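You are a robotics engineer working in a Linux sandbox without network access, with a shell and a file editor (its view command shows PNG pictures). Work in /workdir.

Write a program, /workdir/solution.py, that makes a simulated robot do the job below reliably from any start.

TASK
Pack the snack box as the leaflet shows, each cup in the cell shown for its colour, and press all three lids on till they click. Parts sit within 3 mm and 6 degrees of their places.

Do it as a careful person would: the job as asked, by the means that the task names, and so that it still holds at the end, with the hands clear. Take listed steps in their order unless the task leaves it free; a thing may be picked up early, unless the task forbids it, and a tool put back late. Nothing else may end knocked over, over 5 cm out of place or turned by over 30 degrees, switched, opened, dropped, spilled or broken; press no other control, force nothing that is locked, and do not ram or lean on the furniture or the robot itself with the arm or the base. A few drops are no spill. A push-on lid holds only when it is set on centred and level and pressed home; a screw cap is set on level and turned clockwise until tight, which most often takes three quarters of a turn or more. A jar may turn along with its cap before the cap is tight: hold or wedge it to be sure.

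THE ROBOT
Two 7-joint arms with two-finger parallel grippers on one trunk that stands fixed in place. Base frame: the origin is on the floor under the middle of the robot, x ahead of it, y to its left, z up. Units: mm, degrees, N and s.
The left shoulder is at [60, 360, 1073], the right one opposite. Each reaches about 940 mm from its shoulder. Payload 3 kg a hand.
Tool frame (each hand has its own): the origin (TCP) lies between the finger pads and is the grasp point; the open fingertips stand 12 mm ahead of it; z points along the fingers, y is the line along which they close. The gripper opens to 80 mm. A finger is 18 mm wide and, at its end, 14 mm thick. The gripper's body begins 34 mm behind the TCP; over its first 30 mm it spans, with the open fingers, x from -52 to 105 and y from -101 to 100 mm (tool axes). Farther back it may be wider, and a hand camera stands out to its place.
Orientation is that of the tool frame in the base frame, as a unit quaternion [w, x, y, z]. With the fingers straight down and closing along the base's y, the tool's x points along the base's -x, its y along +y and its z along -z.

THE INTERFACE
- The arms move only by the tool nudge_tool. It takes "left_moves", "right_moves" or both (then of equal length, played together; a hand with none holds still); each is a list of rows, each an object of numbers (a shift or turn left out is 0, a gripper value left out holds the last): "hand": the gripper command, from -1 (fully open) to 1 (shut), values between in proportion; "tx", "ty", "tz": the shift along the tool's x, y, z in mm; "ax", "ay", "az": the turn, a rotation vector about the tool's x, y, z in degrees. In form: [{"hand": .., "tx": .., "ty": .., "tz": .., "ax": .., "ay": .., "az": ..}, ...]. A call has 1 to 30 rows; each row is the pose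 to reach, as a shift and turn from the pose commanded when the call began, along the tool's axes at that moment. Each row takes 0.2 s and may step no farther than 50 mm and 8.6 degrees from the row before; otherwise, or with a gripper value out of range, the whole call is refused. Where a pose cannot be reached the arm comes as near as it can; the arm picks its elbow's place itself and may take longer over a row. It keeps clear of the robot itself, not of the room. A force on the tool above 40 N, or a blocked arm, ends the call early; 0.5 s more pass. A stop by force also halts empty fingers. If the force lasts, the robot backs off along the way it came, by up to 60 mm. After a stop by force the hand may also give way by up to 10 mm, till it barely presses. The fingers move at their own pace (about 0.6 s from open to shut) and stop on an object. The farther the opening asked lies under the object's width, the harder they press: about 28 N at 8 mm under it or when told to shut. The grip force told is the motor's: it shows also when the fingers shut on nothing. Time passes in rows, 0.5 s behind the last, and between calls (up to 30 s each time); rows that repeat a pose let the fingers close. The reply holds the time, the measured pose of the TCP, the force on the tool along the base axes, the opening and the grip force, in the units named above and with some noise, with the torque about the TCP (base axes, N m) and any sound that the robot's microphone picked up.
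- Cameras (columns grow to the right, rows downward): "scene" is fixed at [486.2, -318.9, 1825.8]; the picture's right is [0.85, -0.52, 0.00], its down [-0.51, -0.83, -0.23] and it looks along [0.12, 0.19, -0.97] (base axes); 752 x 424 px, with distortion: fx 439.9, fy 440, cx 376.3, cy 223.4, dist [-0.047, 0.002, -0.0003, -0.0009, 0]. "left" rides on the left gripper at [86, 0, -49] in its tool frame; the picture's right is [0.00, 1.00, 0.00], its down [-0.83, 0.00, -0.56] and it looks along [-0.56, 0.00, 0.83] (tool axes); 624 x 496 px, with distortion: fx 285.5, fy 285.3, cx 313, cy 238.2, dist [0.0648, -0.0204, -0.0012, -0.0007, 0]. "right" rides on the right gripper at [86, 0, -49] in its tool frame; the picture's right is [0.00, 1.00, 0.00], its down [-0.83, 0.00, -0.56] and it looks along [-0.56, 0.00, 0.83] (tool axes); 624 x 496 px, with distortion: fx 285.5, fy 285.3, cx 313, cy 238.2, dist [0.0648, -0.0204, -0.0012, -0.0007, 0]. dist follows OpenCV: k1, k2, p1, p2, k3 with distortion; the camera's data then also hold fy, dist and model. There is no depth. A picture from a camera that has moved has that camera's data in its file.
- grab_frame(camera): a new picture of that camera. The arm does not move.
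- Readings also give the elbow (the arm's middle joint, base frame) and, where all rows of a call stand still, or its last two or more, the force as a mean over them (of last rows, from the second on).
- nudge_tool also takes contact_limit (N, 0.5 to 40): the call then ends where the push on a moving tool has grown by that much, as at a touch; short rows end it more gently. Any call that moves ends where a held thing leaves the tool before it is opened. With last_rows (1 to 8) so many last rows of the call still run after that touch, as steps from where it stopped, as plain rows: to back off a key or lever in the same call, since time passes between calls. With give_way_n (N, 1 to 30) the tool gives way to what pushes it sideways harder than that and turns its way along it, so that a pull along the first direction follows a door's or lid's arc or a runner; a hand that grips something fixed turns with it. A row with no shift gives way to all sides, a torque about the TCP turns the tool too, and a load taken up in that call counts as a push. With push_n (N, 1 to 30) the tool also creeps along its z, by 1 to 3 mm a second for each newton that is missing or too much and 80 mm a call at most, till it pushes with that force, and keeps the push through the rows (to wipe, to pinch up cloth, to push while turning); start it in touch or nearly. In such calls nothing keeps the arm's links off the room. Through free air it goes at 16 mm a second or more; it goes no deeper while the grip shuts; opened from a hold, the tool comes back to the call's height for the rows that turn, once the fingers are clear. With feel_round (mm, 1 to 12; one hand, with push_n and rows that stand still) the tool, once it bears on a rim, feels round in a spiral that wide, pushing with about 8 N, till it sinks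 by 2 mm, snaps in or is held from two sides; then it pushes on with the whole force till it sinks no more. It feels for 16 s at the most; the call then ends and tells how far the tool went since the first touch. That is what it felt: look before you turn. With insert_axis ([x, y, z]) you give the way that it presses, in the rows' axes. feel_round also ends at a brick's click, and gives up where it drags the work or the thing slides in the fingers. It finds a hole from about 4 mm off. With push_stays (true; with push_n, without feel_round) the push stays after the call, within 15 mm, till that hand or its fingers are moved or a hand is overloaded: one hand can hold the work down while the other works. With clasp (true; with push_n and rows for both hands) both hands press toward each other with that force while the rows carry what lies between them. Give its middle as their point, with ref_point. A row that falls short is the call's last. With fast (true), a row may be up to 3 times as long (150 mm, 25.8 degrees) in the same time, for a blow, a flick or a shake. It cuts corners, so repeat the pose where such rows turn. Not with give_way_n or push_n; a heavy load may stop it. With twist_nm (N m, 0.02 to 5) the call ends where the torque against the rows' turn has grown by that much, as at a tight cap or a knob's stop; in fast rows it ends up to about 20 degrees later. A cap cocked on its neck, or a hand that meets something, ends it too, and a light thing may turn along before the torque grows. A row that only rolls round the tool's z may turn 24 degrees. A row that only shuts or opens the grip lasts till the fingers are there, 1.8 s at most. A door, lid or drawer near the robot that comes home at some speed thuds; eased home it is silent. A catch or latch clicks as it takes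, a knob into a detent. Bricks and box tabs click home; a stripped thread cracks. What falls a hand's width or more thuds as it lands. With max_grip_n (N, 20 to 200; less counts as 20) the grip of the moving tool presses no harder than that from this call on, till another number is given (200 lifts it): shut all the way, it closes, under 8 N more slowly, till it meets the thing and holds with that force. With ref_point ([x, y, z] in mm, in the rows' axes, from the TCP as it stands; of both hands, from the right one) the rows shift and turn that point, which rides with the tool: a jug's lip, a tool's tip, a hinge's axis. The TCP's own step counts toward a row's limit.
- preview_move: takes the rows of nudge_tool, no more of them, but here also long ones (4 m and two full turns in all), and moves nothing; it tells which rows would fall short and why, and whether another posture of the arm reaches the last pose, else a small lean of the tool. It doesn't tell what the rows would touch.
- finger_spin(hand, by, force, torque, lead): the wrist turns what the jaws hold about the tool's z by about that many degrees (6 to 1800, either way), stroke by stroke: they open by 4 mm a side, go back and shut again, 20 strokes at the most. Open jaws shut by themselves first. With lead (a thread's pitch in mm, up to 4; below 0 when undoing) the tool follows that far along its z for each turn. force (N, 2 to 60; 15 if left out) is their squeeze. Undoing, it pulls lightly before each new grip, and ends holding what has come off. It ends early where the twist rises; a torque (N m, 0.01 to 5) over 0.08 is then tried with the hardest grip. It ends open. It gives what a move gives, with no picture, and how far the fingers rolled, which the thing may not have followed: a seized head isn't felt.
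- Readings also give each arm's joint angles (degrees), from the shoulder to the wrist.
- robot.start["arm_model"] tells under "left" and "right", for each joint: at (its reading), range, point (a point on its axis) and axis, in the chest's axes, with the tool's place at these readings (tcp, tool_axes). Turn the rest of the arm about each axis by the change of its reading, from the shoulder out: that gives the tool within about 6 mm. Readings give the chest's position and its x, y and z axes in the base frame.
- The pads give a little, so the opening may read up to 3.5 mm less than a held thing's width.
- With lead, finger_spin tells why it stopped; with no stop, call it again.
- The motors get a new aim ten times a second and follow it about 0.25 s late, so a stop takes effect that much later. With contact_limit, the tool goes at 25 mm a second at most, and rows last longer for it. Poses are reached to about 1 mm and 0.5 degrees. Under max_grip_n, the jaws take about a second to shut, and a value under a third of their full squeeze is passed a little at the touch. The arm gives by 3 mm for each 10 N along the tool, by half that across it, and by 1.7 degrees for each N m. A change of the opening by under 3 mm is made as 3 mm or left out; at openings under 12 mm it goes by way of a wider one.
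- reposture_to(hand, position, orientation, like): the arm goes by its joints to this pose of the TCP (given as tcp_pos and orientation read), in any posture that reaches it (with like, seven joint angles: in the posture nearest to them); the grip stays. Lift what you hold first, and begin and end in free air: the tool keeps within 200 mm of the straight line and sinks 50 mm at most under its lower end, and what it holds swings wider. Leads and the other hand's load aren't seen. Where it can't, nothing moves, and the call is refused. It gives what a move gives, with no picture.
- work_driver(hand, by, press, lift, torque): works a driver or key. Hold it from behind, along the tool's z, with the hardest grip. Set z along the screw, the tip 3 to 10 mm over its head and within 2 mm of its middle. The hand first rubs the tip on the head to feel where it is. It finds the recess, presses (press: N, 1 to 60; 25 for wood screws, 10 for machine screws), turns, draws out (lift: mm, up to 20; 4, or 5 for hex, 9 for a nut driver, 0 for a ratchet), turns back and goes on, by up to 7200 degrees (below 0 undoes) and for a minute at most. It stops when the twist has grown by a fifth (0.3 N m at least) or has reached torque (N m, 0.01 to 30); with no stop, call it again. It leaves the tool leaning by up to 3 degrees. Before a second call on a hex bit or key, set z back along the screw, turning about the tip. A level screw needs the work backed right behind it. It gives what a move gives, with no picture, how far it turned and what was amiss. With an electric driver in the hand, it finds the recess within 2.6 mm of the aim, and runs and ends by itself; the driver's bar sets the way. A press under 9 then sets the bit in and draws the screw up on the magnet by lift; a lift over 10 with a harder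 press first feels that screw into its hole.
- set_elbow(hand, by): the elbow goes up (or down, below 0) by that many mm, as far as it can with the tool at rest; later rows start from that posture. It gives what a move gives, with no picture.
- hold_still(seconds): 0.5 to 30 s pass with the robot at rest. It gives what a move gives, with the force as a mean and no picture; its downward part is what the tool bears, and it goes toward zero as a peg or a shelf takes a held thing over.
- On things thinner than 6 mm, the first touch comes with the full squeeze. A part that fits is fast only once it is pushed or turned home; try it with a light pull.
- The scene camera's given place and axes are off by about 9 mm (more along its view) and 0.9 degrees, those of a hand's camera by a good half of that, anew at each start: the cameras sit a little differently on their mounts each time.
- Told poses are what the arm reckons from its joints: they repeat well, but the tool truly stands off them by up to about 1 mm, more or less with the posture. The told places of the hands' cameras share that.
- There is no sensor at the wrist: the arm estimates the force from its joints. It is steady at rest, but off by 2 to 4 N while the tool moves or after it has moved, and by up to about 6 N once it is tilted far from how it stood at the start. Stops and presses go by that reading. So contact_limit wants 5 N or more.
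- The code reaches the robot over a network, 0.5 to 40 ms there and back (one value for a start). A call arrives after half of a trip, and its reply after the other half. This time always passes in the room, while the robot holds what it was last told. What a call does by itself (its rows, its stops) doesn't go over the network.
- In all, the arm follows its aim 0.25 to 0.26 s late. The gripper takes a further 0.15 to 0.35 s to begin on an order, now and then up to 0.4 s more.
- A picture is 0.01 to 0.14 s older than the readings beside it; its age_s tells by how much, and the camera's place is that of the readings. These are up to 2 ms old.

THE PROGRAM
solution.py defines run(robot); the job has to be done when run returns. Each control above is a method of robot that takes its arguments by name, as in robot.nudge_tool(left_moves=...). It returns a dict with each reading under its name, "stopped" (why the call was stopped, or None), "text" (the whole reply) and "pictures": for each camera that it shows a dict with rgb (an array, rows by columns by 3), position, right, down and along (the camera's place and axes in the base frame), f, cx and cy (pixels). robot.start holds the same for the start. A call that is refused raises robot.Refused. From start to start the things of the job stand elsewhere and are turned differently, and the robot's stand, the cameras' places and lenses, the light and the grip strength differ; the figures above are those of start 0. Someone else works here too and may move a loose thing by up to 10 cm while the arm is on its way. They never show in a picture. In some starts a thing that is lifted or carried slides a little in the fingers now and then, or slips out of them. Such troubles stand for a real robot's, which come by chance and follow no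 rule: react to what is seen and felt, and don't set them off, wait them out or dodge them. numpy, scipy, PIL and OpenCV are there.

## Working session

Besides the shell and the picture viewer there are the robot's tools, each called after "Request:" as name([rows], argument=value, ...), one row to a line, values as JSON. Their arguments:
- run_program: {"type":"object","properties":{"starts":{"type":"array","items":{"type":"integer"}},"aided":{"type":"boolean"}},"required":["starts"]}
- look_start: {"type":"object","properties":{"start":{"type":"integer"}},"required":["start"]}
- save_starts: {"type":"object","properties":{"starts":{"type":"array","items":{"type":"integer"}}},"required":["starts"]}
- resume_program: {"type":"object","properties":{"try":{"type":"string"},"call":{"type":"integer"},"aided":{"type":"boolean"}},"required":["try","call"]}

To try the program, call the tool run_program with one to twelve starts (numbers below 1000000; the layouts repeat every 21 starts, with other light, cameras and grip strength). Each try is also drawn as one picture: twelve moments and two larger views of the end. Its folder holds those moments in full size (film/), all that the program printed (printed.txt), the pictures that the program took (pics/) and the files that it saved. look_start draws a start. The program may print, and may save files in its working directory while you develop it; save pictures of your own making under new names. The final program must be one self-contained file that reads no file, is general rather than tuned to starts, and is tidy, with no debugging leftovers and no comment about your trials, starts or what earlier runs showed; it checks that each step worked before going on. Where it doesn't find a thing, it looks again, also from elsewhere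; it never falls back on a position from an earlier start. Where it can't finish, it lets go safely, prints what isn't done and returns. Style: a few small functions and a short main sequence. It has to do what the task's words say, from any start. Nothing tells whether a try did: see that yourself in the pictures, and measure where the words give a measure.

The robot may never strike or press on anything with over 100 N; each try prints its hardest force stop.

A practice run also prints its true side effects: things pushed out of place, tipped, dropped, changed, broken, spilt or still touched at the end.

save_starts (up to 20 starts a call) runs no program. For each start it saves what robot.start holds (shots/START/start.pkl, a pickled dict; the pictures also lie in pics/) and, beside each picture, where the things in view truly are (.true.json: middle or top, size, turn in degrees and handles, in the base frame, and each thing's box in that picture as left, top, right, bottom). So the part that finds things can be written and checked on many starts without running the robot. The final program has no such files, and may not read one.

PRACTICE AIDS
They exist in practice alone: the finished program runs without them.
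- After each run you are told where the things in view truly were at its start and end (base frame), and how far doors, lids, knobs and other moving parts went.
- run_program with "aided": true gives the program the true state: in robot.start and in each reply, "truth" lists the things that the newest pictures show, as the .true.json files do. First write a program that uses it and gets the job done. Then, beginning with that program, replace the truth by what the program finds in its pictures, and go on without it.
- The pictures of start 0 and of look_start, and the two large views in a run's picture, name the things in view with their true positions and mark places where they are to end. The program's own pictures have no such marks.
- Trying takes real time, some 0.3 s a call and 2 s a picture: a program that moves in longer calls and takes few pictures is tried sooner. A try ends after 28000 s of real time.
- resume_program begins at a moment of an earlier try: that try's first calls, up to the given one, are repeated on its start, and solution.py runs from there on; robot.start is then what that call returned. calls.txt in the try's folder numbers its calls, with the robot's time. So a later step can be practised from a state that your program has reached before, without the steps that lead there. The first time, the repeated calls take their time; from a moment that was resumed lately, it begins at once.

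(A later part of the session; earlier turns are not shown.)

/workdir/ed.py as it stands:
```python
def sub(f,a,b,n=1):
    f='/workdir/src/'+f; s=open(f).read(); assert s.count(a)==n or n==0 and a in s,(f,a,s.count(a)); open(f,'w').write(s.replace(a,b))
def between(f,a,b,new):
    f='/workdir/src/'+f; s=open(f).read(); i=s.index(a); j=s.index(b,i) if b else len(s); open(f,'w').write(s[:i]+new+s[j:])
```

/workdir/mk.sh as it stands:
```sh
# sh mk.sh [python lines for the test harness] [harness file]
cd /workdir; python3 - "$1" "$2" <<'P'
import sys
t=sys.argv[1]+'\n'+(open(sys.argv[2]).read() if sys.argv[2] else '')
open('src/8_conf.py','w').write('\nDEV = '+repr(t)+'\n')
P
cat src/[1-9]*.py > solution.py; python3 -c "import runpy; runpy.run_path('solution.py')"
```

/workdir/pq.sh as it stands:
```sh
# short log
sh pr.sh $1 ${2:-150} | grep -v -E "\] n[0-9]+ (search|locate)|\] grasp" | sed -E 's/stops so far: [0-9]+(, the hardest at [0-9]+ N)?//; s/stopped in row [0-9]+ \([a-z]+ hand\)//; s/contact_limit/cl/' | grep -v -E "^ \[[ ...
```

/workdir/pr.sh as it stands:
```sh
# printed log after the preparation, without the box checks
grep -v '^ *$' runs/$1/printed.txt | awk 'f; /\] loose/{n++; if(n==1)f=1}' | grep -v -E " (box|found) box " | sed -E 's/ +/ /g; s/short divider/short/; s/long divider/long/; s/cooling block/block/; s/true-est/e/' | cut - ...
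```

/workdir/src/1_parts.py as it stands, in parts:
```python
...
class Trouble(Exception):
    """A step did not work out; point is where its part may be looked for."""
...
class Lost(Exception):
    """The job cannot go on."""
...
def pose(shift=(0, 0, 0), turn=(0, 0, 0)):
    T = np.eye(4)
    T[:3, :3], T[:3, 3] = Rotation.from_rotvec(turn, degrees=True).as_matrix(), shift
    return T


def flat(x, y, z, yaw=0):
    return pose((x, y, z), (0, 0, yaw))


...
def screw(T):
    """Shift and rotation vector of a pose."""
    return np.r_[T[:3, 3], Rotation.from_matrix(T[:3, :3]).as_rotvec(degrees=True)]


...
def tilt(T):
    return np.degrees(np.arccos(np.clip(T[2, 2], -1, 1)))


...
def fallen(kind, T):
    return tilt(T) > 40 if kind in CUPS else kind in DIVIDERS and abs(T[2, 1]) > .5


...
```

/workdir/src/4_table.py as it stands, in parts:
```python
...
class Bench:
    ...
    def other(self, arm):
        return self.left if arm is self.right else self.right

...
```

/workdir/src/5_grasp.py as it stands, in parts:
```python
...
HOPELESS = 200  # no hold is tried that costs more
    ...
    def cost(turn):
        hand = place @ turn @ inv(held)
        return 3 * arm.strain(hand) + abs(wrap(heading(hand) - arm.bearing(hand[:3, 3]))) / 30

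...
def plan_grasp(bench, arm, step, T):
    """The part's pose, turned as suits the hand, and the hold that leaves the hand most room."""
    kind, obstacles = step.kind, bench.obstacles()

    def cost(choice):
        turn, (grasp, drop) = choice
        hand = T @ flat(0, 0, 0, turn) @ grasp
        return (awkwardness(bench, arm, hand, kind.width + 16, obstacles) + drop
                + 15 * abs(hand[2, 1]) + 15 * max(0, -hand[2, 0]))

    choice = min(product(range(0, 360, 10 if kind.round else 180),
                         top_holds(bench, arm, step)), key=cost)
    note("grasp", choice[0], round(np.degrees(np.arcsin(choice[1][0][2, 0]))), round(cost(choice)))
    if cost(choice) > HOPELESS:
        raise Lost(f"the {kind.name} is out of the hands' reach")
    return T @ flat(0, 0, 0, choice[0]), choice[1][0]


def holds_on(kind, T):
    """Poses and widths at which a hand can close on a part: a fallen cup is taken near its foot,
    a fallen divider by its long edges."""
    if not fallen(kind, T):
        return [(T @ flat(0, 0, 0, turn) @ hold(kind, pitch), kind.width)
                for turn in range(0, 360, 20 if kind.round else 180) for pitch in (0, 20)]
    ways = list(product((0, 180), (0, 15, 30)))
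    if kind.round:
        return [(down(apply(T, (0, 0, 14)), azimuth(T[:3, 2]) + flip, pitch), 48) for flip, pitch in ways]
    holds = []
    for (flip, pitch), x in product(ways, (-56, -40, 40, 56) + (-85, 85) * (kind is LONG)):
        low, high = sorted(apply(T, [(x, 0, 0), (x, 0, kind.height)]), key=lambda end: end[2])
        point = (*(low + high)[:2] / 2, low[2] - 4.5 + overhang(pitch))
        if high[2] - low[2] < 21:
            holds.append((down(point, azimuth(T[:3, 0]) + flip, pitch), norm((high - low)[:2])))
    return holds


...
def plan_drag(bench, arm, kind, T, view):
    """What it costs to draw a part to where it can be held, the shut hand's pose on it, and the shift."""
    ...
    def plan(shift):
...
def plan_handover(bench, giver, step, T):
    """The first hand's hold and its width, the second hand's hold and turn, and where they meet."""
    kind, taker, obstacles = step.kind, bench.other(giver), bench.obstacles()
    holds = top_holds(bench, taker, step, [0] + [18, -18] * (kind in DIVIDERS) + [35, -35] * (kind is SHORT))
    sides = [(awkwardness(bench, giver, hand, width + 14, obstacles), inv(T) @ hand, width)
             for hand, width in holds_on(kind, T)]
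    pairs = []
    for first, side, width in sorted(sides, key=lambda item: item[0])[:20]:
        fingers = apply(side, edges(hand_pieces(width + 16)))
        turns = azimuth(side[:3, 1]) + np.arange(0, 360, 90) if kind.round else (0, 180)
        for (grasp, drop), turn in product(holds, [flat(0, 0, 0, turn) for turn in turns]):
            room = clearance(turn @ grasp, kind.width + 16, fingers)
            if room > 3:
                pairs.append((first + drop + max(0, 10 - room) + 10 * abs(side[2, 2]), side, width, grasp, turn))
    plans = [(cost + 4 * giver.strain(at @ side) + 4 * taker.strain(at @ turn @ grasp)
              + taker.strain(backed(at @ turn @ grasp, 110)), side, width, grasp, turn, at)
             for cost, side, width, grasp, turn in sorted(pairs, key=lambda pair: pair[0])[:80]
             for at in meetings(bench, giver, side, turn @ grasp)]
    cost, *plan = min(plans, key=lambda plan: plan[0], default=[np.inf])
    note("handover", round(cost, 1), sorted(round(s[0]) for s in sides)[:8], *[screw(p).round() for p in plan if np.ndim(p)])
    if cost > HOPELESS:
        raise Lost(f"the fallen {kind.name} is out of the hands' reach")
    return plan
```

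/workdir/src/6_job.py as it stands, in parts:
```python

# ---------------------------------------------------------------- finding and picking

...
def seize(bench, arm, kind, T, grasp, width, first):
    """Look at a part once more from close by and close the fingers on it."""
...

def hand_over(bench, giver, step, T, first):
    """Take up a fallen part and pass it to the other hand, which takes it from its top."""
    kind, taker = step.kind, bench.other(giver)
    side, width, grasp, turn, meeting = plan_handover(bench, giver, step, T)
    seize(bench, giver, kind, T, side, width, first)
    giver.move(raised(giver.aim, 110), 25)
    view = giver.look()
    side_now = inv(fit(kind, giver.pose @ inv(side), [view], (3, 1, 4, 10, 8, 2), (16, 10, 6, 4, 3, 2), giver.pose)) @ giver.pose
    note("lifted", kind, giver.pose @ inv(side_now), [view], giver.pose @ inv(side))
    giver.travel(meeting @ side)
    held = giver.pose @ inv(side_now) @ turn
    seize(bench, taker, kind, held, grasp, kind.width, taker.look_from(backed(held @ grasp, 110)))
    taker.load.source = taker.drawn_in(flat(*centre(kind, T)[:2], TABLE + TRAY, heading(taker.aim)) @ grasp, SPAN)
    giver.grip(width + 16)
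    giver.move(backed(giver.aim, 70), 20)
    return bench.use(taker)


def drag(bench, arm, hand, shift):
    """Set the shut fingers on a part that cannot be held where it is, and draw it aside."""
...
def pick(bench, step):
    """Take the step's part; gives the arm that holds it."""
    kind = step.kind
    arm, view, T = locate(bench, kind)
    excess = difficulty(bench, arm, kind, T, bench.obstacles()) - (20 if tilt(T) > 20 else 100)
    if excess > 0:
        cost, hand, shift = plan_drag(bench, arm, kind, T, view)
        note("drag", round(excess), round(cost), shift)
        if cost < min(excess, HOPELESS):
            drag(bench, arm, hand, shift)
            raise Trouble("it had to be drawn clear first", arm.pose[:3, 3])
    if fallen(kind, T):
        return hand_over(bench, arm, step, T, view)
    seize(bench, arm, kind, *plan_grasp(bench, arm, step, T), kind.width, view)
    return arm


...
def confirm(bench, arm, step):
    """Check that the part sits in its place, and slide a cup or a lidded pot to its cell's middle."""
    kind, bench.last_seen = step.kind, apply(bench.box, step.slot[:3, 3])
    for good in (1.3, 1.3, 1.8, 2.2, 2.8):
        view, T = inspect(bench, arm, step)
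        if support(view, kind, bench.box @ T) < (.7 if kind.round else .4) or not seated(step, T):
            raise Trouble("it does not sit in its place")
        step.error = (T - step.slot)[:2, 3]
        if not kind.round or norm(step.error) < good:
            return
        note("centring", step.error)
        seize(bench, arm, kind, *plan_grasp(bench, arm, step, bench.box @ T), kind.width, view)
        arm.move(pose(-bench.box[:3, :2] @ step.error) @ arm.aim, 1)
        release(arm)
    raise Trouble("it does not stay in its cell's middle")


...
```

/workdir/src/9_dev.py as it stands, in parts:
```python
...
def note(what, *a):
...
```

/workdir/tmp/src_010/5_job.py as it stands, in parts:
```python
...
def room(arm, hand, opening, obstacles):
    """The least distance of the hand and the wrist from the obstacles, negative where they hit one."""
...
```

```bash
cd /workdir; python3 - <<'P'
from ed import *
between('5_grasp.py','''    if cost(choice) > HOPELESS''','def holds_on','''    return cost(choice), T @ flat(0, 0, 0, choice[0]), choice[1][0]


''')
sub('5_grasp.py','''"""The part's pose, turned as suits the hand, and the hold that leaves the hand most room."""''','''"""The best hold from above: its cost, the part's pose turned to suit it, and the hand's pose on that."""''')
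between('5_grasp.py','''    cost, *plan = min(plans, key=lambda plan: plan[0], default=[np.inf])
    note("handover"''',None,'''    plan = min(plans, key=lambda plan: plan[0], default=[np.inf])
    note("handover", round(plan[0], 1), sorted(round(s[0]) for s in sides)[:3], *[screw(p)[:3].round() for p in plan if np.ndim(p)])
    return plan
''')
sub('5_grasp.py','''"""The first hand's hold and its width, the second hand's hold and turn, and where they meet."""''','''"""The best handover: its cost, the first hold and its width, the second hold and its turn, where they meet."""''')
sub('6_job.py','def hand_over(bench, giver, step, T, first):','def hand_over(bench, giver, kind, T, first, side, width, grasp, turn, meeting):')
sub('6_job.py','''    kind, taker = step.kind, bench.other(giver)
    side, width, grasp, turn, meeting = plan_handover(bench, giver, step, T)
''','''    taker = bench.other(giver)
''')
between('6_job.py','''    excess = difficulty''','# ------','''    cost, *plan = (plan_handover if fallen(kind, T) else plan_grasp)(bench, arm, step, T)
    easy = 30 if tilt(T) > 20 else 100
    if cost > easy:
        effort, hand, shift = plan_drag(bench, arm, kind, T, view)
        note("drag", round(effort), shift)
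        if effort < min(cost - easy, HOPELESS):
            drag(bench, arm, hand, shift)
            raise Trouble("it had to be drawn clear first", arm.pose[:3, 3])
    if cost > HOPELESS:
        raise Lost(f"the hands cannot get at the {kind.name}")
    if fallen(kind, T):
        return hand_over(bench, arm, kind, T, view, *plan)
    seize(bench, arm, kind, *plan, kind.width, view)
    return arm


''')
sub('6_job.py','*plan_grasp(bench, arm, step, bench.box @ T), kind.width','*plan_grasp(bench, arm, step, bench.box @ T)[1:], kind.width')
P
sh mk.sh "DROPS=(6,7,8,10); TIP=1" drop.txt
```

```text
(no output)
```

Request:
run_program(starts=[17,7], aided=true)

```text
start 17: the program ran to its end; ended at 422 s after 263 calls; force stops 0; side effects: snack olive on the floor; picture: runs/015_start17/film.png
truly, at the start (base frame, mm): snack box middle [771.0, 31.0, 767.0], turned 26.0 degrees; cooling block middle [619.0, 398.0, 758.0], turned -90.0 degrees; cooling block middle [618.0, 310.0, 758.0], turned -90.0 degrees; cooling block middle [544.0, 180.0, 757.0], turned 18.0 degrees; short divider middle [594.0, -212.0, 772.0], turned 3.0 degrees; short divider middle [596.0, -252.0, 772.0], turned 3.0 degrees; long divider middle [631.0, -169.0, 762.0], turned 3.0 degrees; pepper cup middle [676.0, -396.0, 770.0], turned -3.0 degrees; cucumber cup middle [562.0, -316.0, 770.0], turned -87.0 degrees; cheese cup middle [646.0, -311.0, 770.0], turned -87.0 degrees; olive cup middle [551.0, -396.0, 770.0], turned 17.0 degrees; hummus pot middle [729.0, -306.0, 770.0], turned -87.0 degrees; hummus pot middle [721.0, -226.0, 770.0], turned -99.0 degrees; dip lid middle [847.0, -292.0, 754.0], turned -34.0 degrees; dip lid middle [778.0, -400.0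, 754.0], turned -26.0 degrees; snack box lid middle [790.0, 309.0, 778.0], turned -90.0 degrees
truly, at the end (base frame, mm): snack box middle [671.0, -5.0, 767.0], turned 28.0 degrees; cooling block middle [614.0, -35.0, 754.0], turned -152.0 degrees; cooling block middle [729.0, 27.0, 754.0], turned -152.0 degrees; cooling block middle [671.0, -4.0, 754.0], turned 28.0 degrees; short divider middle [642.0, -20.0, 768.0], turned 117.0 degrees; short divider middle [701.0, 10.0, 768.0], turned 118.0 degrees; long divider middle [671.0, -4.0, 778.0], turned 28.0 degrees; pepper cup middle [676.0, -396.0, 770.0], turned -3.0 degrees; cucumber cup middle [562.0, -315.0, 770.0], turned -87.0 degrees; cheese cup middle [646.0, -311.0, 770.0], turned -87.0 degrees; olive cup middle [241.0, -501.0, 24.0], turned -175.0 degrees; hummus pot middle [729.0, -306.0, 770.0], turned -87.0 degrees; hummus pot middle [721.0, -226.0, 770.0], turned -99.0 degrees; dip lid middle [847.0, -292.0, 754.0], turned -34.0 degrees; dip lid middle [778.0, -400.0, 754.0], turned -26.0 degrees; snack box lid middle [790.0, 309.0, 778.0], turned -90.0 degrees

start 7: the program ran to its end; ended at 905 s after 569 calls; force stops 0; side effects: none; picture: runs/015_start7/film.png
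truly, at the start (base frame, mm): snack box middle [732.0, -69.0, 767.0], turned -166.0 degrees; cooling block middle [644.0, 336.0, 758.0], turned -87.0 degrees; cooling block middle [608.0, 254.0, 758.0], turned -86.0 degrees; cooling block middle [667.0, 125.0, 758.0], turned -178.0 degrees; short divider middle [660.0, -245.0, 772.0], turned 0.0 degrees; short divider middle [660.0, -285.0, 772.0], turned 0.0 degrees; long divider middle [700.0, -205.0, 762.0], turned 0.0 degrees; pepper cup middle [706.0, -430.0, 770.0], turned -90.0 degrees; cucumber cup middle [622.0, -347.0, 770.0], turned -90.0 degrees; cheese cup middle [706.0, -347.0, 770.0], turned -90.0 degrees; olive cup middle [595.0, -433.0, 770.0], turned -34.0 degrees; hummus pot middle [802.0, -324.0, 770.0], turned -165.0 degrees; hummus pot middle [821.0, -438.0, 770.0], turned -159.0 degrees; dip lid middle [937.0, -333.0, 751.0], turned 120.0 degrees; dip lid middle [926.0, -434.0, 752.0], turned 176.0 degrees; snack box lid middle [821.0, 258.0, 778.0], turned -87.0 degrees
truly, at the end (base frame, mm): snack box middle [655.0, -23.0, 767.0], turned -167.0 degrees; cooling block middle [590.0, -38.0, 754.0], turned -166.0 degrees; cooling block middle [655.0, -23.0, 754.0], turned -167.0 degrees; cooling block middle [720.0, -7.0, 754.0], turned -167.0 degrees; short divider middle [623.0, -31.0, 768.0], turned 103.0 degrees; short divider middle [687.0, -16.0, 768.0], turned 103.0 degrees; long divider middle [655.0, -23.0, 778.0], turned 14.0 degrees; pepper cup middle [706.0, -430.0, 770.0], turned -90.0 degrees; cucumber cup middle [668.0, -254.0, 772.0], turned -28.0 degrees; cheese cup middle [706.0, -347.0, 770.0], turned -90.0 degrees; olive cup middle [579.0, -151.0, 762.0], turned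 -2.0 degrees; hummus pot middle [802.0, -324.0, 770.0], turned -165.0 degrees; hummus pot middle [821.0, -438.0, 770.0], turned -159.0 degrees; dip lid middle [937.0, -333.0, 751.0], turned 121.0 degrees; dip lid middle [926.0, -434.0, 752.0], turned 176.0 degrees; snack box lid middle [821.0, 258.0, 778.0], turned -87.0 degrees
```

```bash
cd /workdir; sh pq.sh 015_start7; echo ------; sh pq.sh 015_start17; ls; wc -l src/*.py
```

```text
[82] n12 pick short (661.0,-244.9,748.7) y0.2 t0.0 sup [0.95, 0.96] | e [-1. -0.1 -0.7] y0.0 t0
 [95] right t154.3 {'cl': 7} [620.5, -31.9, 793.6] F [1.8, -0.7, -1.6] open 2.6 26.3  TOUCH
[96] short by True [ 0. -0.7 -6.6 0.1 0.2 0.3]
[103] n15 after short (619.9,-31.9,742.6) y-76.7 t0.3 sup [0.82] off [ 0.3 0.1 -1.4 -0.1 0.3 -0. ] | e [ 0.1 -1. 1.4] y103.0 t0
[107] n17 pick short (660.7,-285.0,748.7) y0.2 t0.0 sup [0.95, 0.96] | e [-0.7 -0. -0.7] y0.0 t0
[121] short by False [-0. -0.1 -0.3 -0.2 -0. -0.2]
[128] n20 after short (684.4,-16.3,744.6) y-76.4 t0.1 sup [0.86] off [ 0.1 -0. 0.6 0. -0. -0. ] | e [-0.4 0.3 -0.6] y104.0 t0
[136] n24 pick block (667.0,125.5,748.2) y-87.6 t0.0 sup [1.0, 1.0] | e [-0. -0.5 -0.2] y-178.0 t1
[154] short by False [ 0.2 -0.1 0.1 -0.2 -0.1 -0.4]
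[160] n30 after block (717.4,-7.8,741.0) y-76.5 t1.5 sup [0.86] off [-0.1 0.4 -3. 1. -1.2 -0. ] | e [-1.2 -0.3 3. ] y-167.0 t0
[165] n32 pick block (608.4,254.7,748.4) y4.0 t0.0 sup [1.0, 1.0] | e [-0.4 -0.7 -0.4] y-86.0 t0
[175] short by False [-0. -0. 0.2 -0.2 -0. 0.1]
[181] n35 after block (653.8,-23.2,741.4) y-76.6 t0.5 sup [0.89] off [ 0.2 1. -2.6 0.3 -0.4 -0.1] | e [-0.7 0.1 2.6] y-167.0 t0
[186] n37 pick block (644.7,337.0,748.3) y3.4 t0.0 sup [1.0, 1.0] | e [-0.7 -1. -0.3] y-87.0 t0
 [191] left t316.0 {} [633.8, 264.4, 844.8] F [0.4, -0.6, -0.7] open 20.8 0.1 : the held thing left the tool
block: it slipped out of the left hand
[202] n39 stray block (637.6,291.7,747.9) y-6.6 t0.0 sup [1.0, 1.0, 1.0] | e [-0.6 -0.7 0.1] y-97.0 t0
[207] n41 pick block (637.7,291.5,748.4) y-6.6 t0.0 sup [1.0, 1.0] | e [-0.7 -0.5 -0.4] y-97.0 t0
[217] short by False [ 0.2 -0. -0.5 -0. 0.2 -0.1]
[223] n44 after block (588.2,-38.3,741.4) y-76.5 t0.5 sup [0.92] off [-0.2 -0.2 -2.6 0.2 -0.4 -0.1] | e [-0.1 0.2 2.6] y-167.0 t0
[231] n48 pick long (699.5,-205.1,750.7) y0.2 t0.0 sup [0.97, 0.98] | e [ 0.5 0.1 -2.5] y0.0 t0
 [244] right t398.5 {'cl': 7} [655.2, -23.5, 788.2] F [0.9, 0.2, 1.1] open 2.6 25.5  TOUCH
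[245] short by True [-0.9 0. -2.2 -0. -0. 0.1]
[251] n51 after long (655.2,-22.9,766.0) y-166.4 t0.8 sup [0.94] off [-0.3 0. 2. 0. -0.8 0. ] | e [ 0.6 -0.1 -1.7] y14.0 t0
[255] n53 pick olive cup (595.3,-433.1,748.4) y40.0 t0.0 sup [1.0, 0.69] | e [-0.3 0.1 -0.4] y-34.0 t0
olive cup: TEST drop at row 5/4+19
[288] n57 stray olive cup (575.6,-150.4,776.4) y10.5 t155.3 sup [0.94, 0.51, 0.21, 0.15] | e [-2.1 -8. 5.6] y-2.0 t180
[291] handover 16.1 [7, 61, 77] [ 0. -0. 14.] [ 0. 0. 45.] [0. 0. 0.] [560. -23. 930.]
[294] n59 pick olive cup (576.6,-151.7,778.0) y10.5 t155.5 sup [0.56, 0.29] | e [-3. -6.6 4. ] y-2.0 t180
olive cup: it is no longer where it was
[318] n63 stray olive cup (571.0,-154.9,731.1) y0.4 t15.3 sup [0.64, 0.7, 0.55] | e [2.8 1.3 9.7] y-2.0 t180
olive cup: it is no longer where it was
[345] n68 stray olive cup (570.6,-150.1,730.4) y-0.9 t14.5 sup [0.65, 0.78, 0.52] | e [ 2.9 -0.9 10.3] y-2.0 t180
olive cup: it is no longer where it was
[372] n73 stray olive cup (575.9,-150.0,776.3) y-0.8 t155.9 sup [0.93, 0.51, 0.21, 0.15] | e [-2.4 -8.2 5.8] y-2.0 t180
[375] handover 18.5 [9, 63, 75] [ 0. -0. 14.] [ 0. 0. 45.] [0. 0. 0.] [560. -23. 930.]
[378] n75 pick olive cup (576.4,-151.6,777.9) y-0.8 t156.1 sup [0.53, 0.3] | e [-2.8 -6.5 4.2] y-2.0 t180
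olive cup: it is no longer where it was
[402] n79 stray olive cup (571.3,-157.2,731.0) y0.5 t16.7 sup [0.6, 0.77, 0.61] | e [ 2.9 2.1 10. ] y-2.0 t180
olive cup: it is no longer where it was
[429] n84 stray olive cup (576.0,-150.2,775.9) y-11.3 t155.5 sup [0.91, 0.5, 0.2, 0.14] | e [-2.4 -8.1 6.1] y-2.0 t180
[432] handover 18.8 [10, 60, 80] [-0. 0. 14.] [ 0. 0. 45.] [0. 0. 0.] [560. -23. 930.]
[435] n86 pick olive cup (576.8,-151.6,777.6) y-11.3 t155.6 sup [0.54, 0.27] | e [-3.1 -6.8 4.4] y-2.0 t180
olive cup: it is no longer where it was
[460] n90 stray olive cup (575.6,-150.3,776.4) y-11.5 t154.8 sup [0.93, 0.49, 0.19, 0.14] | e [-2.3 -8.2 5.5] y-2.0 t180
[463] handover 16.5 [7, 62, 75] [-0. -0. 14.] [ 0. 0. 45.] [0. 0. 0.] [560. -23. 930.]
[466] n92 pick olive cup (576.4,-152.1,777.9) y-11.6 t155.1 sup [0.56, 0.26] | e [-3. -6.3 4.1] y-2.0 t180
olive cup: it is no longer where it was
[491] n96 stray olive cup (572.0,-157.8,731.1) y6.3 t16.5 sup [0.59, 0.76, 0.63] | e [2.6 2.3 9.8] y-2.0 t180
olive cup: it is no longer where it was
[519] n101 stray olive cup (571.6,-154.4,730.7) y3.2 t15.0 sup [0.63, 0.77, 0.56] | e [ 2.3 0.9 10.1] y-2.0 t180
olive cup: it is no longer where it was
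[529] n104 stray olive cup (572.9,-156.2,730.5) y6.5 t14.6 sup [0.61, 0.79, 0.61] | e [ 1.9 1.6 10.2] y-2.0 t180
[534] n106 pick olive cup (576.5,-147.4,728.1) y55.0 t13.2 sup [0.33, 0.49] | e [-1.5 -6.6 12.4] y-2.0 t180
olive cup: it is no longer where it was
[560] n110 stray olive cup (571.4,-150.4,729.9) y-0.4 t13.7 sup [0.67, 0.74, 0.51] | e [ 2.4 -0.6 10.7] y-2.0 t180
[566] n112 pick olive cup (570.2,-146.7,730.1) y58.8 t13.7 sup [0.33, 0.21] | e [ 3.6 -4. 10.5] y-2.0 t180
olive cup: it is no longer where it was
Stopped, as the olive cup could not be packed. Not done: olive cup, cheese cup, cucumber cup, pepper cup, hummus pot, hummus pot, dip lid, dip lid, bo
cpu 89.509904937 
------
[81] n12 pick short (594.6,-210.4,749.5) y3.6 t0.0 sup [0.96, 0.99] | e [-0.6 -1.6 -1.5] y3.0 t0
[95] short by False [-0.2 0. -1.1 0.1 0.2 0.1]
[102] n15 after short (636.7,-17.3,744.3) y-62.8 t0.5 sup [0.92] off [ 0. 0. 0.3 -0.1 0.5 0. ] | e [ 0.2 -2.5 -0.3] y117.0 t0
[107] n17 pick short (596.8,-249.7,748.1) y3.6 t0.0 sup [0.95, 1.0] | e [-0.8 -2.3 -0.1] y3.0 t0
[121] short by False [ 0.6 -0.2 0.1 0.1 -0.1 -0.1]
[128] n20 after short (696.4,13.7,745.2) y-62.4 t0.1 sup [0.93] off [ 0. -0. 1.2 0. 0.1 0. ] | e [-0.4 -1.6 -1.2] y117.0 t0
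[136] n24 pick block (619.1,310.1,748.5) y-0.2 t0.0 sup [1.0, 1.0] | e [-1.1 -0.1 -0.5] y-90.0 t0
[146] short by False [-0.3 0.2 0. 0.1 0.1 0.3]
[152] n27 after block (726.4,27.4,740.4) y-63.0 t1.5 sup [0.81] off [-0.1 0.5 -3.6 0.7 -1.3 -0.3] | e [-1.2 0.5 3.6] y-153.0 t0
[157] n29 pick block (546.9,180.6,746.9) y-72.3 t14.1 sup [1.0, 1.0] | e [-0.5 0.1 0.4] y18.0 t14
[167] short by False [ 0.1 0.3 -0.3 -0.2 -0.2 0.1]
[173] n32 after block (670.2,-6.1,740.6) y-62.7 t1.8 sup [0.79] off [ 0.1 0.3 -3.4 -0.3 -1.8 -0.3] | e [-1.1 0.8 3.4] y27.0 t0
[179] n34 pick block (619.6,398.1,748.5) y-0.3 t0.0 sup [1.0, 1.0] | e [-0.6 -0.1 -0.5] y-90.0 t0
[190] short by False [-0.6 0.6 -1.3 -0.1 -0.2 0. ]
[196] n37 after block (611.7,-37.0,741.3) y-62.3 t0.9 sup [0.86] off [ 1. 0.6 -2.7 -0.4 -0.9 -0. ] | e [-0.7 -0.2 2.7] y-152.0 t0
[204] n41 pick long (631.3,-168.0,749.5) y3.7 t0.0 sup [1.0, 1.0] | e [-0.3 -1. -1.2] y3.0 t0
[218] short by False [-0.4 -0. -1.1 -0.2 -0.1 0. ]
[224] n44 after long (671.4,-3.4,765.2) y-152.0 t0.3 sup [1.0] off [-0. 0.1 1.2 -0. -0.3 -0. ] | e [-0.5 -0.6 -1. ] y28.0 t0
[228] n46 pick olive cup (551.7,-395.4,749.4) y50.0 t0.0 sup [1.0, 0.9] | e [-0.7 -0.6 -1.4] y17.0 t0
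 [233] right t381.9 {} [569.0, -359.2, 888.2] F [-1.7, -0.7, -2.7] open 64.1 0.1 heard: thud
olive cup: TEST drop at row 5/4+23
Stopped, as the olive cup is not to be seen. Not done: olive cup, cheese cup, cucumber cup, pepper cup, hummus pot, hummus pot, dip lid, dip lid, box 
cpu 19.291456896 
ba.py
base.py
boxdim.py
colstat.py
dev.py
dims.py
drop.txt
ed.py
el.py
ev.py
ex1.py
ex2.py
fk.py
hov.py
hov2.py
inh.py
lg.py
meas.py
mk.sh
mont.py
mv.py
offl.py
pics
pq.sh
pr.sh
rel.py
runs
shots
show.py
solution.py
src
start0
t1.py
t10.py
t11.py
t12.py
t13.py
t14.py
t15.py
t16.py
t17.py
t18.py
t19.py
t2.py
t3.py
t4.py
t5.py
t6.py
t7.py
t8.py
t9.py
tmp
vis0.py
  165 src/1_parts.py
  277 src/2_vision.py
  163 src/3_arm.py
  176 src/4_table.py
  163 src/5_grasp.py
  331 src/6_job.py
    2 src/8_conf.py
   52 src/9_dev.py
 1329 total
```

```bash
cd /workdir; cat src/1_parts.py src/2_vision.py
```

```text
"""Pack the snack box in the leaflet's order, guided by the two hand cameras.

Poses are 4x4 matrices in mm. A part's origin is the middle of its foot, x its long side.
"""
from dataclasses import dataclass
from functools import cache
from itertools import product

import cv2
import numpy as np
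from numpy.linalg import inv, norm
from scipy.spatial.transform import Rotation


class Trouble(Exception):
    """A step did not work out; point is where its part may be looked for."""

    def __init__(self, text, point=None):
        super().__init__(text)
        self.point = point


class Lost(Exception):
    """The job cannot go on."""


# ---------------------------------------------------------------- geometry

def pose(shift=(0, 0, 0), turn=(0, 0, 0)):
    T = np.eye(4)
    T[:3, :3], T[:3, 3] = Rotation.from_rotvec(turn, degrees=True).as_matrix(), shift
    return T


def flat(x, y, z, yaw=0):
    return pose((x, y, z), (0, 0, yaw))


def down(point, yaw, pitch=0):
    """Fingers down with the camera looking toward yaw; pitch raises the camera's side."""
    return flat(*point, yaw) @ pose(turn=(0, 180 + pitch, 0))


def raised(T, by):
    return pose((0, 0, by)) @ T


def backed(T, by):
    return T @ pose((0, 0, -by))


def apply(T, points):
    return np.asarray(points, float) @ T[:3, :3].T + T[:3, 3]


def screw(T):
    """Shift and rotation vector of a pose."""
    return np.r_[T[:3, 3], Rotation.from_matrix(T[:3, :3]).as_rotvec(degrees=True)]


def gap(A, B):
    """How far two poses lie apart, a degree counting as a millimetre."""
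    return norm(screw(inv(A) @ B))


def heading(T):
    return np.degrees(np.arctan2(-T[0, 1], T[1, 1]))


def tilt(T):
    return np.degrees(np.arccos(np.clip(T[2, 2], -1, 1)))


def azimuth(vector):
    return np.degrees(np.arctan2(vector[1], vector[0]))


def wrap(angle, middle=0):
    return (angle - middle + 180) % 360 - 180 + middle


def unit(vector):
    return vector / norm(vector)


def slab(length, width, z0, z1, radius=0.0, x=0.0, y=0.0, taper=0.0):
    """Corners of a prism with rounded upright edges, its foot narrower by taper."""
    a = np.radians(np.add.outer([0, 90, 180, 270], np.linspace(0, 90, 2 + int(radius / 2.5))))
    hubs = np.array([[1, 1], [-1, 1], [-1, -1], [1, -1]]) * [length / 2 - radius, width / 2 - radius]
    rings = [(hubs[:, None] + [x, y] + r * np.dstack([np.cos(a), np.sin(a)])).reshape(-1, 2)
             for r in (radius - taper, radius)]
    return np.vstack([np.c_[ring, np.full(len(ring), z)] for ring, z in zip(rings, (z0, z1))])


# ---------------------------------------------------------------- the parts

TABLE, TRAY = 740.0, 8.0
RIM, FLOOR, DECK = 54.0, 4.0, 24.0  # above the box's foot: its rim, its floor, the blocks' top

# hue, half the hue range, least saturation
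COLOURS = {"teal": (174, 22, .3), "blue": (204, 20, .15), "red": (2, 13, .55),
           "orange": (23, 10, .6), "yellow": (45, 13, .58), "green": (98, 32, .28),
           "purple": (276, 40, .22), "wood": (31, 14, .24)}

# pieces: convex outlines; width and tips: what the jaws close on, and how high they end
@dataclass(frozen=True, eq=False)
class Kind:
    name: str
    colour: str
    pieces: list
    height: float
    width: float
    tips: float
    round: bool = False
    notches: tuple = ()

    @property
    def middle(self):
        return pose((0, 0, self.height / 2))

    @property
    def lying(self):
        return pose((0, 0, np.vstack(self.pieces)[:, 1].max()), (88, 0, 0)) @ inv(self.middle)

    @property
    def body(self):
        return self.pieces + [LID_DOME] * (self is LID)


def cup(name, colour):
    return Kind(name, colour, [slab(52, 52, 0, 43.6, 26, taper=3)], 44, 51, 33, True)


BOX = Kind("box", "teal", [slab(204, 138, 0, 53.2, 5), slab(213.8, 147.8, 40.2, 43.4)], 50, 3, 45.5)
SHORT = Kind("short divider", "white", [slab(130, 3, 0, 48)], 48, 3, 30, notches=[(0, 0, 42)])
LONG = Kind("long divider", "white", [slab(196, 3, 0, 27.5)], 27.5, 3, 9, notches=[(33, 0, 6), (-33, 0, 6)])
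BLOCK = Kind("cooling block", "blue", [slab(50, 58, 0, 18.3, 9, x) for x in (38, -38)]
             + [slab(60, 29.7, 0, 18.3)], 20, 30, 10)
OLIVE, CHEESE = cup("olive cup", "purple"), cup("cheese cup", "yellow")
CUCUMBER, PEPPER = cup("cucumber cup", "green"), cup("pepper cup", "red")
POT = cup("hummus pot", "orange")
DIP_LID = Kind("dip lid", "white", [slab(57.6, 57.6, 0, 11.5, 28.8)], 12, 58, 2, True)
LID = Kind("box lid", "teal", [slab(70.5, 15.7, 39, 58.3, 2.5)], 60, 15.7, 43)
LID_DOME = slab(213, 147, 0, 40, 5)
DIVIDERS, CUPS, LIDS = (SHORT, LONG), (OLIVE, CHEESE, CUCUMBER, PEPPER, POT), (DIP_LID, LID)


def centre(kind, T):
    return (T @ kind.middle)[:3, 3]


def fallen(kind, T):
    return tilt(T) > 40 if kind in CUPS else kind in DIVIDERS and abs(T[2, 1]) > .5


@cache
def hand_pieces(opening):
    """The fingers, the gripper's body and its camera as blocks in the tool frame."""
    fingers = [slab(wide, thick, z0, z1, y=side * (opening / 2 + out))
               for side in (1, -1)
               for wide, thick, z0, z1, out in ((18, 14, -7, 12, 7), (20, 14, -16, -7, 13),
                                                (21, 18, -36, -16, 17.5))]
    return fingers + [slab(64, 202, -90, -35), slab(104, 50, -90, -48),
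                      slab(45, 50, -80, -34, x=83)]


# ---------------------------------------------------------------- seeing

class View:
    """An undistorted hand camera picture, with the hand's pose when it was taken."""

    def __init__(self, picture, arm):
        self.arm, self.hand = arm, arm.pose
        self.K = np.array([[picture["f"], 0, picture["cx"]],
                           [0, picture.get("fy", picture["f"]), picture["cy"]], [0, 0, 1]])
        size = picture["rgb"].shape[1::-1]
        u, v = cv2.initUndistortRectifyMap(self.K, np.array(picture.get("dist", [0] * 5), float),
                                           None, self.K, size, cv2.CV_32FC1)
        rgb = cv2.remap(picture["rgb"].astype(np.float32) / 255, u, v, cv2.INTER_LINEAR)
        self.rgb = cv2.GaussianBlur(rgb, (0, 0), .7)
        self.open = ((u > 4) & (v > 4) & (u < size[0] - 5) & (v < size[1] - 5)).astype(np.float32)
        self.masks = {}
        self.hide(hand_pieces(arm.opening)[:-2], self.hand, 8 if arm.calibrated else 40)

    def project(self, points, mount=None):
        camera = self.hand @ (self.arm.mount if mount is None else mount)
        rays = (points - camera[:3, 3]) @ camera[:3, :3] @ self.K.T
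        return rays[..., :2] / np.maximum(rays[..., 2:], 1)

    def hide(self, pieces, T, margin=8):
        """Leave out what these pieces cover."""
        for piece in pieces:
            if apply(inv(self.hand @ self.arm.mount) @ T, piece)[:, 2].max() > 0:
                hull = cv2.convexHull(np.clip(self.project(apply(T, piece)), -9e3, 9e3).astype(np.int32))
                cv2.fillConvexPoly(self.open, hull, 0)
                cv2.polylines(self.open, [hull], True, 0, margin)

    def mask(self, colour):
        """How well each pixel matches a colour, from 0 to 1."""
        if colour not in self.masks:
            hue, sat, value = cv2.split(cv2.cvtColor(self.rgb, cv2.COLOR_RGB2HSV))
            if colour == "white":
                fits = np.clip((self.paleness(value) - .5) / .4, 0, 1) * np.clip(3.5 - 10 * sat, 0, 1)
            else:
                middle, span, least = COLOURS[colour]
                fits = (np.clip(3 - 3 * abs(wrap(hue - middle)) / span, 0, 1)
                        * np.clip((sat - least) / .12 + .5, 0, 1))
            if colour == "blue":
                fits *= np.clip((self.paleness(value) - .2) / .25, 0, 1)
            self.masks[colour] = fits.astype(np.float32)
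        return self.masks[colour]

    def paleness(self, value):
        """Each pixel's weakest channel against the brightness of the table."""
        wood = value[self.mask("wood") > .9]
        return self.rgb.min(2) / np.median(wood if wood.size > 2000 else value)

    def overhead(self, colour, grid):
        """The colour's mask at these points of the room, NaN where they are not in sight."""
        pixels = self.project(grid)
        return np.where(sample(self.open, pixels) > .99, sample(self.mask(colour), pixels), np.nan)


def sample(image, pixels):
    return cv2.remap(image, np.clip(pixels, -9, 9e3).astype(np.float32), None, cv2.INTER_LINEAR)


def border(view, pieces, T, mount):
    """Points round the pieces' picture, their normals, and a pixel's distance outside it."""
    points, normals, lines = [], [], []
    for piece in pieces:
        pixels = np.clip(view.project(apply(T, piece), mount), -900, 1500)
        a = cv2.convexHull(pixels.astype(np.float32), returnPoints=False)[:, 0]
        b = np.roll(a, -1)
        length = norm(pixels[b] - pixels[a], axis=1) + 1e-9
        out = (pixels[b] - pixels[a])[:, ::-1] * [1, -1] / length[:, None]
        count = (length / 2.5 + .8).astype(int)
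        side = np.repeat(range(len(a)), count)
        part = ((np.arange(len(side)) - (count.cumsum() - count)[side] + .5) / count[side])[:, None]
        points.append(piece[a[side]] * (1 - part) + piece[b[side]] * part)
        normals.append(out[side])
        lines.append((out, (out * pixels[a]).sum(1)))

    def beyond(pixels):
        return np.min([(pixels @ out.T - offset).max(1) for out, offset in lines], axis=0)

    points, normals = np.vstack(points), np.vstack(normals)
    outer = beyond(view.project(apply(T, points), mount)) > -.1
    return points[outer], normals[outer], beyond


def outline(view, kind, T, reach=0, mount=None):
    """Points where the part's colour may end: its silhouette and, as shaded sides lose their
    colour, the edge of its top. Sides too narrow to tell the two apart are left out."""
    points, normals, beyond = border(view, kind.pieces, T, mount)
    outer = np.ones(len(points), bool)
    pixels = view.project(apply(T, points), mount)
    keep = points[:, 2] > 20  # the box's foot is lost in its shadow
    if kind is not BOX:
        top, top_normals, beyond_top = border(view, [p[len(p) // 2:] for p in kind.pieces], T, mount)
        top_pixels = view.project(apply(T, top), mount)
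        side = np.r_[beyond_top(pixels), -beyond(top_pixels)]
        points, normals = np.vstack([points, top]), np.vstack([normals, top_normals])
        pixels, outer = np.vstack([pixels, top_pixels]), np.r_[outer, np.zeros(len(top), bool)]
        keep = (side > reach + 2) | outer & ((side < .7) | (reach == 0))
    if len(pixels):
        keep = keep & (sample(view.open, pixels[None])[0] > .99)
    return points[keep], pixels[keep], normals[keep], outer[keep]


def edge_offsets(view, colour, pixels, normals, reach):
    """How far out along each normal the colour ends; NaN where no such edge is near."""
    steps = np.arange(-reach - 3, reach + 3.1, .5)
    line = pixels[:, None] + steps[:, None] * normals[:, None]
    rgb, inside = sample(view.rgb, line), sample(view.mask(colour), line)
    own = (rgb * inside[..., None] ** 2).sum((0, 1)) + 1e-6
    own, ground = own / norm(own), rgb[:, 12:] / (norm(rgb[:, 12:], axis=2, keepdims=True) + 1e-6)
    apart = own - (.6 if colour == "white" else .97) * (ground @ own)[..., None] * ground
    change = ((rgb[:, 4:-8] - rgb[:, 8:-4]) * apart).sum(2).clip(0)
    ends = np.maximum(inside[:, :-12], inside[:, 3:-9]) - np.minimum(inside[:, 12:], inside[:, 9:-3])
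    ends *= sample(view.open, line)[:, 6:-6]
    steps, rows = steps[6:-6], np.arange(len(pixels))
    best = np.argmax(change * ends * np.exp(-.5 * (steps / reach) ** 2), axis=1).clip(1, len(steps) - 2)
    before, peak, after = (change[rows, best + k] for k in (-1, 0, 1))
    finer = np.clip((before - after) / np.minimum(2 * (before - 2 * peak + after), -1e-6), -1, 1)
    return np.where((ends[rows, best] > .25) & (peak > .004), steps[best] + finer / 2, np.nan)


def match(view, kind, T, reach, mount=None):
    """Outline points, their normals and the edge pixels found for them."""
    points, pixels, normals, _ = outline(view, kind, T, reach, mount)
    if not len(points):
        return points, normals, pixels
    offsets = edge_offsets(view, kind.colour, pixels, normals, reach)
    found = np.isfinite(offsets)
    return points[found], normals[found], (pixels + offsets[:, None] * normals)[found]


def evidence(view, kind, T):
    """How many outline points the picture bears out, and how many it should."""
    _, pixels, normals, outer = outline(view, kind, T)
    if outer.sum() < 20:
        return 0, 1
    return min(outer.sum(), np.sum(abs(edge_offsets(view, kind.colour, pixels, normals, 3)) < 2)), outer.sum()


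def support(view, kind, T):
    return np.divide(*evidence(view, kind, T))


def align(kind, views, model, spread, reaches):
    """Parameters that put the outline on the edges; model maps them to (pose, camera mount)."""
    x, spread = np.zeros(len(spread)), np.array(spread, float) + 1e-4
    for reach in reaches:
        T, mount = model(x)
        matches = [match(view, kind, T, reach, mount) for view in views]

        def misfit(x):
            T, mount = model(x)
            return np.concatenate([((view.project(apply(T, points), mount) - edges) * normals).sum(1)
                                   for view, (points, normals, edges) in zip(views, matches)])

        r = misfit(x)
        J = np.array([(misfit(x + step) - r) * 100 for step in np.eye(len(x)) / 100]).T
        move = np.zeros(len(x))
        for scale in (reach, reach / 2, reach / 3, reach / 3):
            weighted = J.T * .4 / (1 + ((r + J @ move) / scale) ** 2)
            move = -np.linalg.solve(weighted @ J + np.diag(spread ** -2), weighted @ r + x / spread ** 2)
        x = x + move
    return model(x)


def fit(kind, T, views, spread, reaches=(8, 5, 3, 2), about=None):
    """Refine a part's pose; spread is its freedom in shift and turn, in the frame about."""
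    about = T if about is None else about
    rest = inv(about) @ T
    return align(kind, views, lambda x: (about @ pose(x[:3], x[3:]) @ rest, None), spread, reaches)[0]


def levelled(kind, T):
    """The pose without such leans as are too slight to be told from none."""
    turn = np.degrees(np.cross(np.eye(3)[abs(T[2, :3]).argmax()], T[2, :3])) * np.sign(max(T[2, :3], key=abs))
    slight = 2 if fallen(kind, T) else (10, 3, 3) if kind in DIVIDERS else 4
    return T @ kind.middle @ pose(turn=np.where(abs(turn) < slight, turn, 0)) @ inv(kind.middle)


def slid_along(kind, T, views):
    """Move a divider's pose along its length to where it covers the most white."""
    half, shifts = kind.pieces[0][:, 0].max(), np.arange(-64, 65)
    x, z = np.meshgrid(np.arange(-half - 64, half + 65), np.linspace(.8, 1, 5) * kind.height)
    white = np.nansum([view.overhead("white", apply(T, np.dstack([x, 0 * x, z]))) - .15 for view in views], (0, 1))
    score = np.convolve(white, np.ones(int(2 * half) + 1), "valid") - .15 * len(views) * abs(shifts)
    return T @ pose((shifts[score.argmax()], 0, 0))


def settle(kind, T, views, lean=10):
    """Refine the pose of a loose part; lean is how far the tilt of a tilted one may be off."""
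    if kind is BOX:
        return fit(kind, T, views, (20, 20, .3 if views[0].arm.calibrated else 15, 0, 0, 10), (16, 16, 8, 5, 3, 2))
    if tilt(T) < 4:
        lean = 1 if kind in DIVIDERS or kind is LID else 10
    spread = (10, 10, lean / 2, lean, lean, 0 if kind.round else 8)
    T = fit(kind, T, views, spread, (10, 8, 5, 3, 2), T @ kind.middle if kind.round else pose(centre(kind, T)))
    if kind in DIVIDERS:
        T = slid_along(kind, T, views)
        T = fit(kind, T, views, spread, (5, 3, 2), pose(centre(kind, T)))
    spread = (5, 5, lean / 4, 0, 0, 0 if kind.round else 3)
    return fit(kind, levelled(kind, T), views, spread, (5, 3, 2), pose(centre(kind, T)))


def stencil(kind, T, cell):
    """Weights that respond to the border of a part seen from above."""
    pieces = [apply(T, piece)[:, :2] for piece in kind.pieces]
    half = int((norm(np.vstack(pieces), axis=1).max() + 7) / cell)
    top = np.zeros((2 * half + 1,) * 2, np.uint8)
    for piece in pieces:
        cv2.fillConvexPoly(top, cv2.convexHull(((piece / cell + half) * 16).astype(np.int32)), 1, shift=4)
    band = cv2.getStructuringElement(cv2.MORPH_ELLIPSE, (7, 7))
    inner, outer = top - cv2.erode(top, band), cv2.dilate(top, band) - top
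    return (inner / inner.sum() - outer / outer.sum()).astype(np.float32)


def table_grid(middle, radius, cell, z):
    x, y = np.meshgrid(*(np.arange(m - radius, m + radius, cell) for m in middle[:2]))
    return np.dstack([x, y, np.full(x.shape, z)])


def candidates(kind, views, middle, radius, rest):
    """Rough poses at which the pictures suggest a part that rests like that."""
    cell, standing = 3 if kind is BOX else 1.5, tilt(rest) < 45
    grid = table_grid(middle, radius, cell, apply(rest, (0, 0, kind.height))[2])
    seen = np.array([view.overhead(kind.colour, grid) for view in views])
    top = (np.nansum(seen, 0) / np.isfinite(seen).sum(0).clip(1)).astype(np.float32)
    yaws = [0] if kind.round and standing else np.arange(-90, 90, 2 if kind.width < 5 and standing else 6)
    scores = np.array([cv2.filter2D(top, -1, stencil(kind, flat(0, 0, 0, yaw) @ rest, cell)) for yaw in yaws])
    score = scores.max(0)
    for _ in range(8):
        at = np.unravel_index(score.argmax(), score.shape)
        if score[at] < .15:
            break
        yield flat(*grid[at][:2], 0, yaws[scores[:, at[0], at[1]].argmax()]) @ rest
        score[norm(grid - grid[at], axis=2) < 25] = 0


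def belief(kind, T, views):
    shares = [support(view, kind, T) for view in views if in_sight(view, kind, T)] or [0]
    return np.mean(shares) / 2 + max(shares) / 2


def detect(kind, views, middle, radius, foot):
    """Poses at which the pictures show a part standing at about that height, each with its belief."""
    poses = [settle(kind, T, views) for T in candidates(kind, views, middle, radius, flat(0, 0, foot))]
    found = [(belief(kind, T, views), T) for T in poses if kind is BOX or abs(T[2, 3] - foot) < 14]
    return sorted([item for item in found if item[0] > .62], key=lambda item: -item[0])


def stray_poses(kind, views, middle, radius):
    """Poses that a part may have come to: standing or lying, on the table or on other things."""
    for rest, ground in product([np.eye(4)] + [kind.lying] * (kind not in LIDS), (4, 30, 56)):
        turns = [0] if kind not in CUPS else [0, 180] if tilt(rest) < 45 else [0, 90, 180, 270]
        for T, turn in product(candidates(kind, views, middle, radius, raised(rest, TABLE + ground)), turns):
            T = T @ kind.middle @ pose(turn=(0, turn, 0))
            yield settle(kind, fit(kind, T @ inv(kind.middle), views, [15] * 6, (20, 14, 10, 6, 4), T), views)


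def right_way_up(kind, T, views):
    """Of a fallen divider's two poses, the one that has the notches where the pictures do."""
    def filled(T):
        return np.nansum([view.overhead("white", apply(T, [kind.notches])) for view in views])

    return min(T, T @ pose((0, 0, kind.height), (180, 0, 0)), key=filled) if kind.notches and tilt(T) > 20 else T


def in_sight(view, kind, T):
    corners = view.project(apply(T, np.vstack(kind.pieces)))
    return sample(view.open, corners[None]).mean() > .45


def covers(kind, T, point, margin=15):
    """Whether a point lies in the part or just beside it."""
    half = (*np.vstack(kind.pieces).max(0)[:2], kind.height / 2)
    return np.all(abs(apply(inv(T @ kind.middle), point)) < np.add(half, margin))
```

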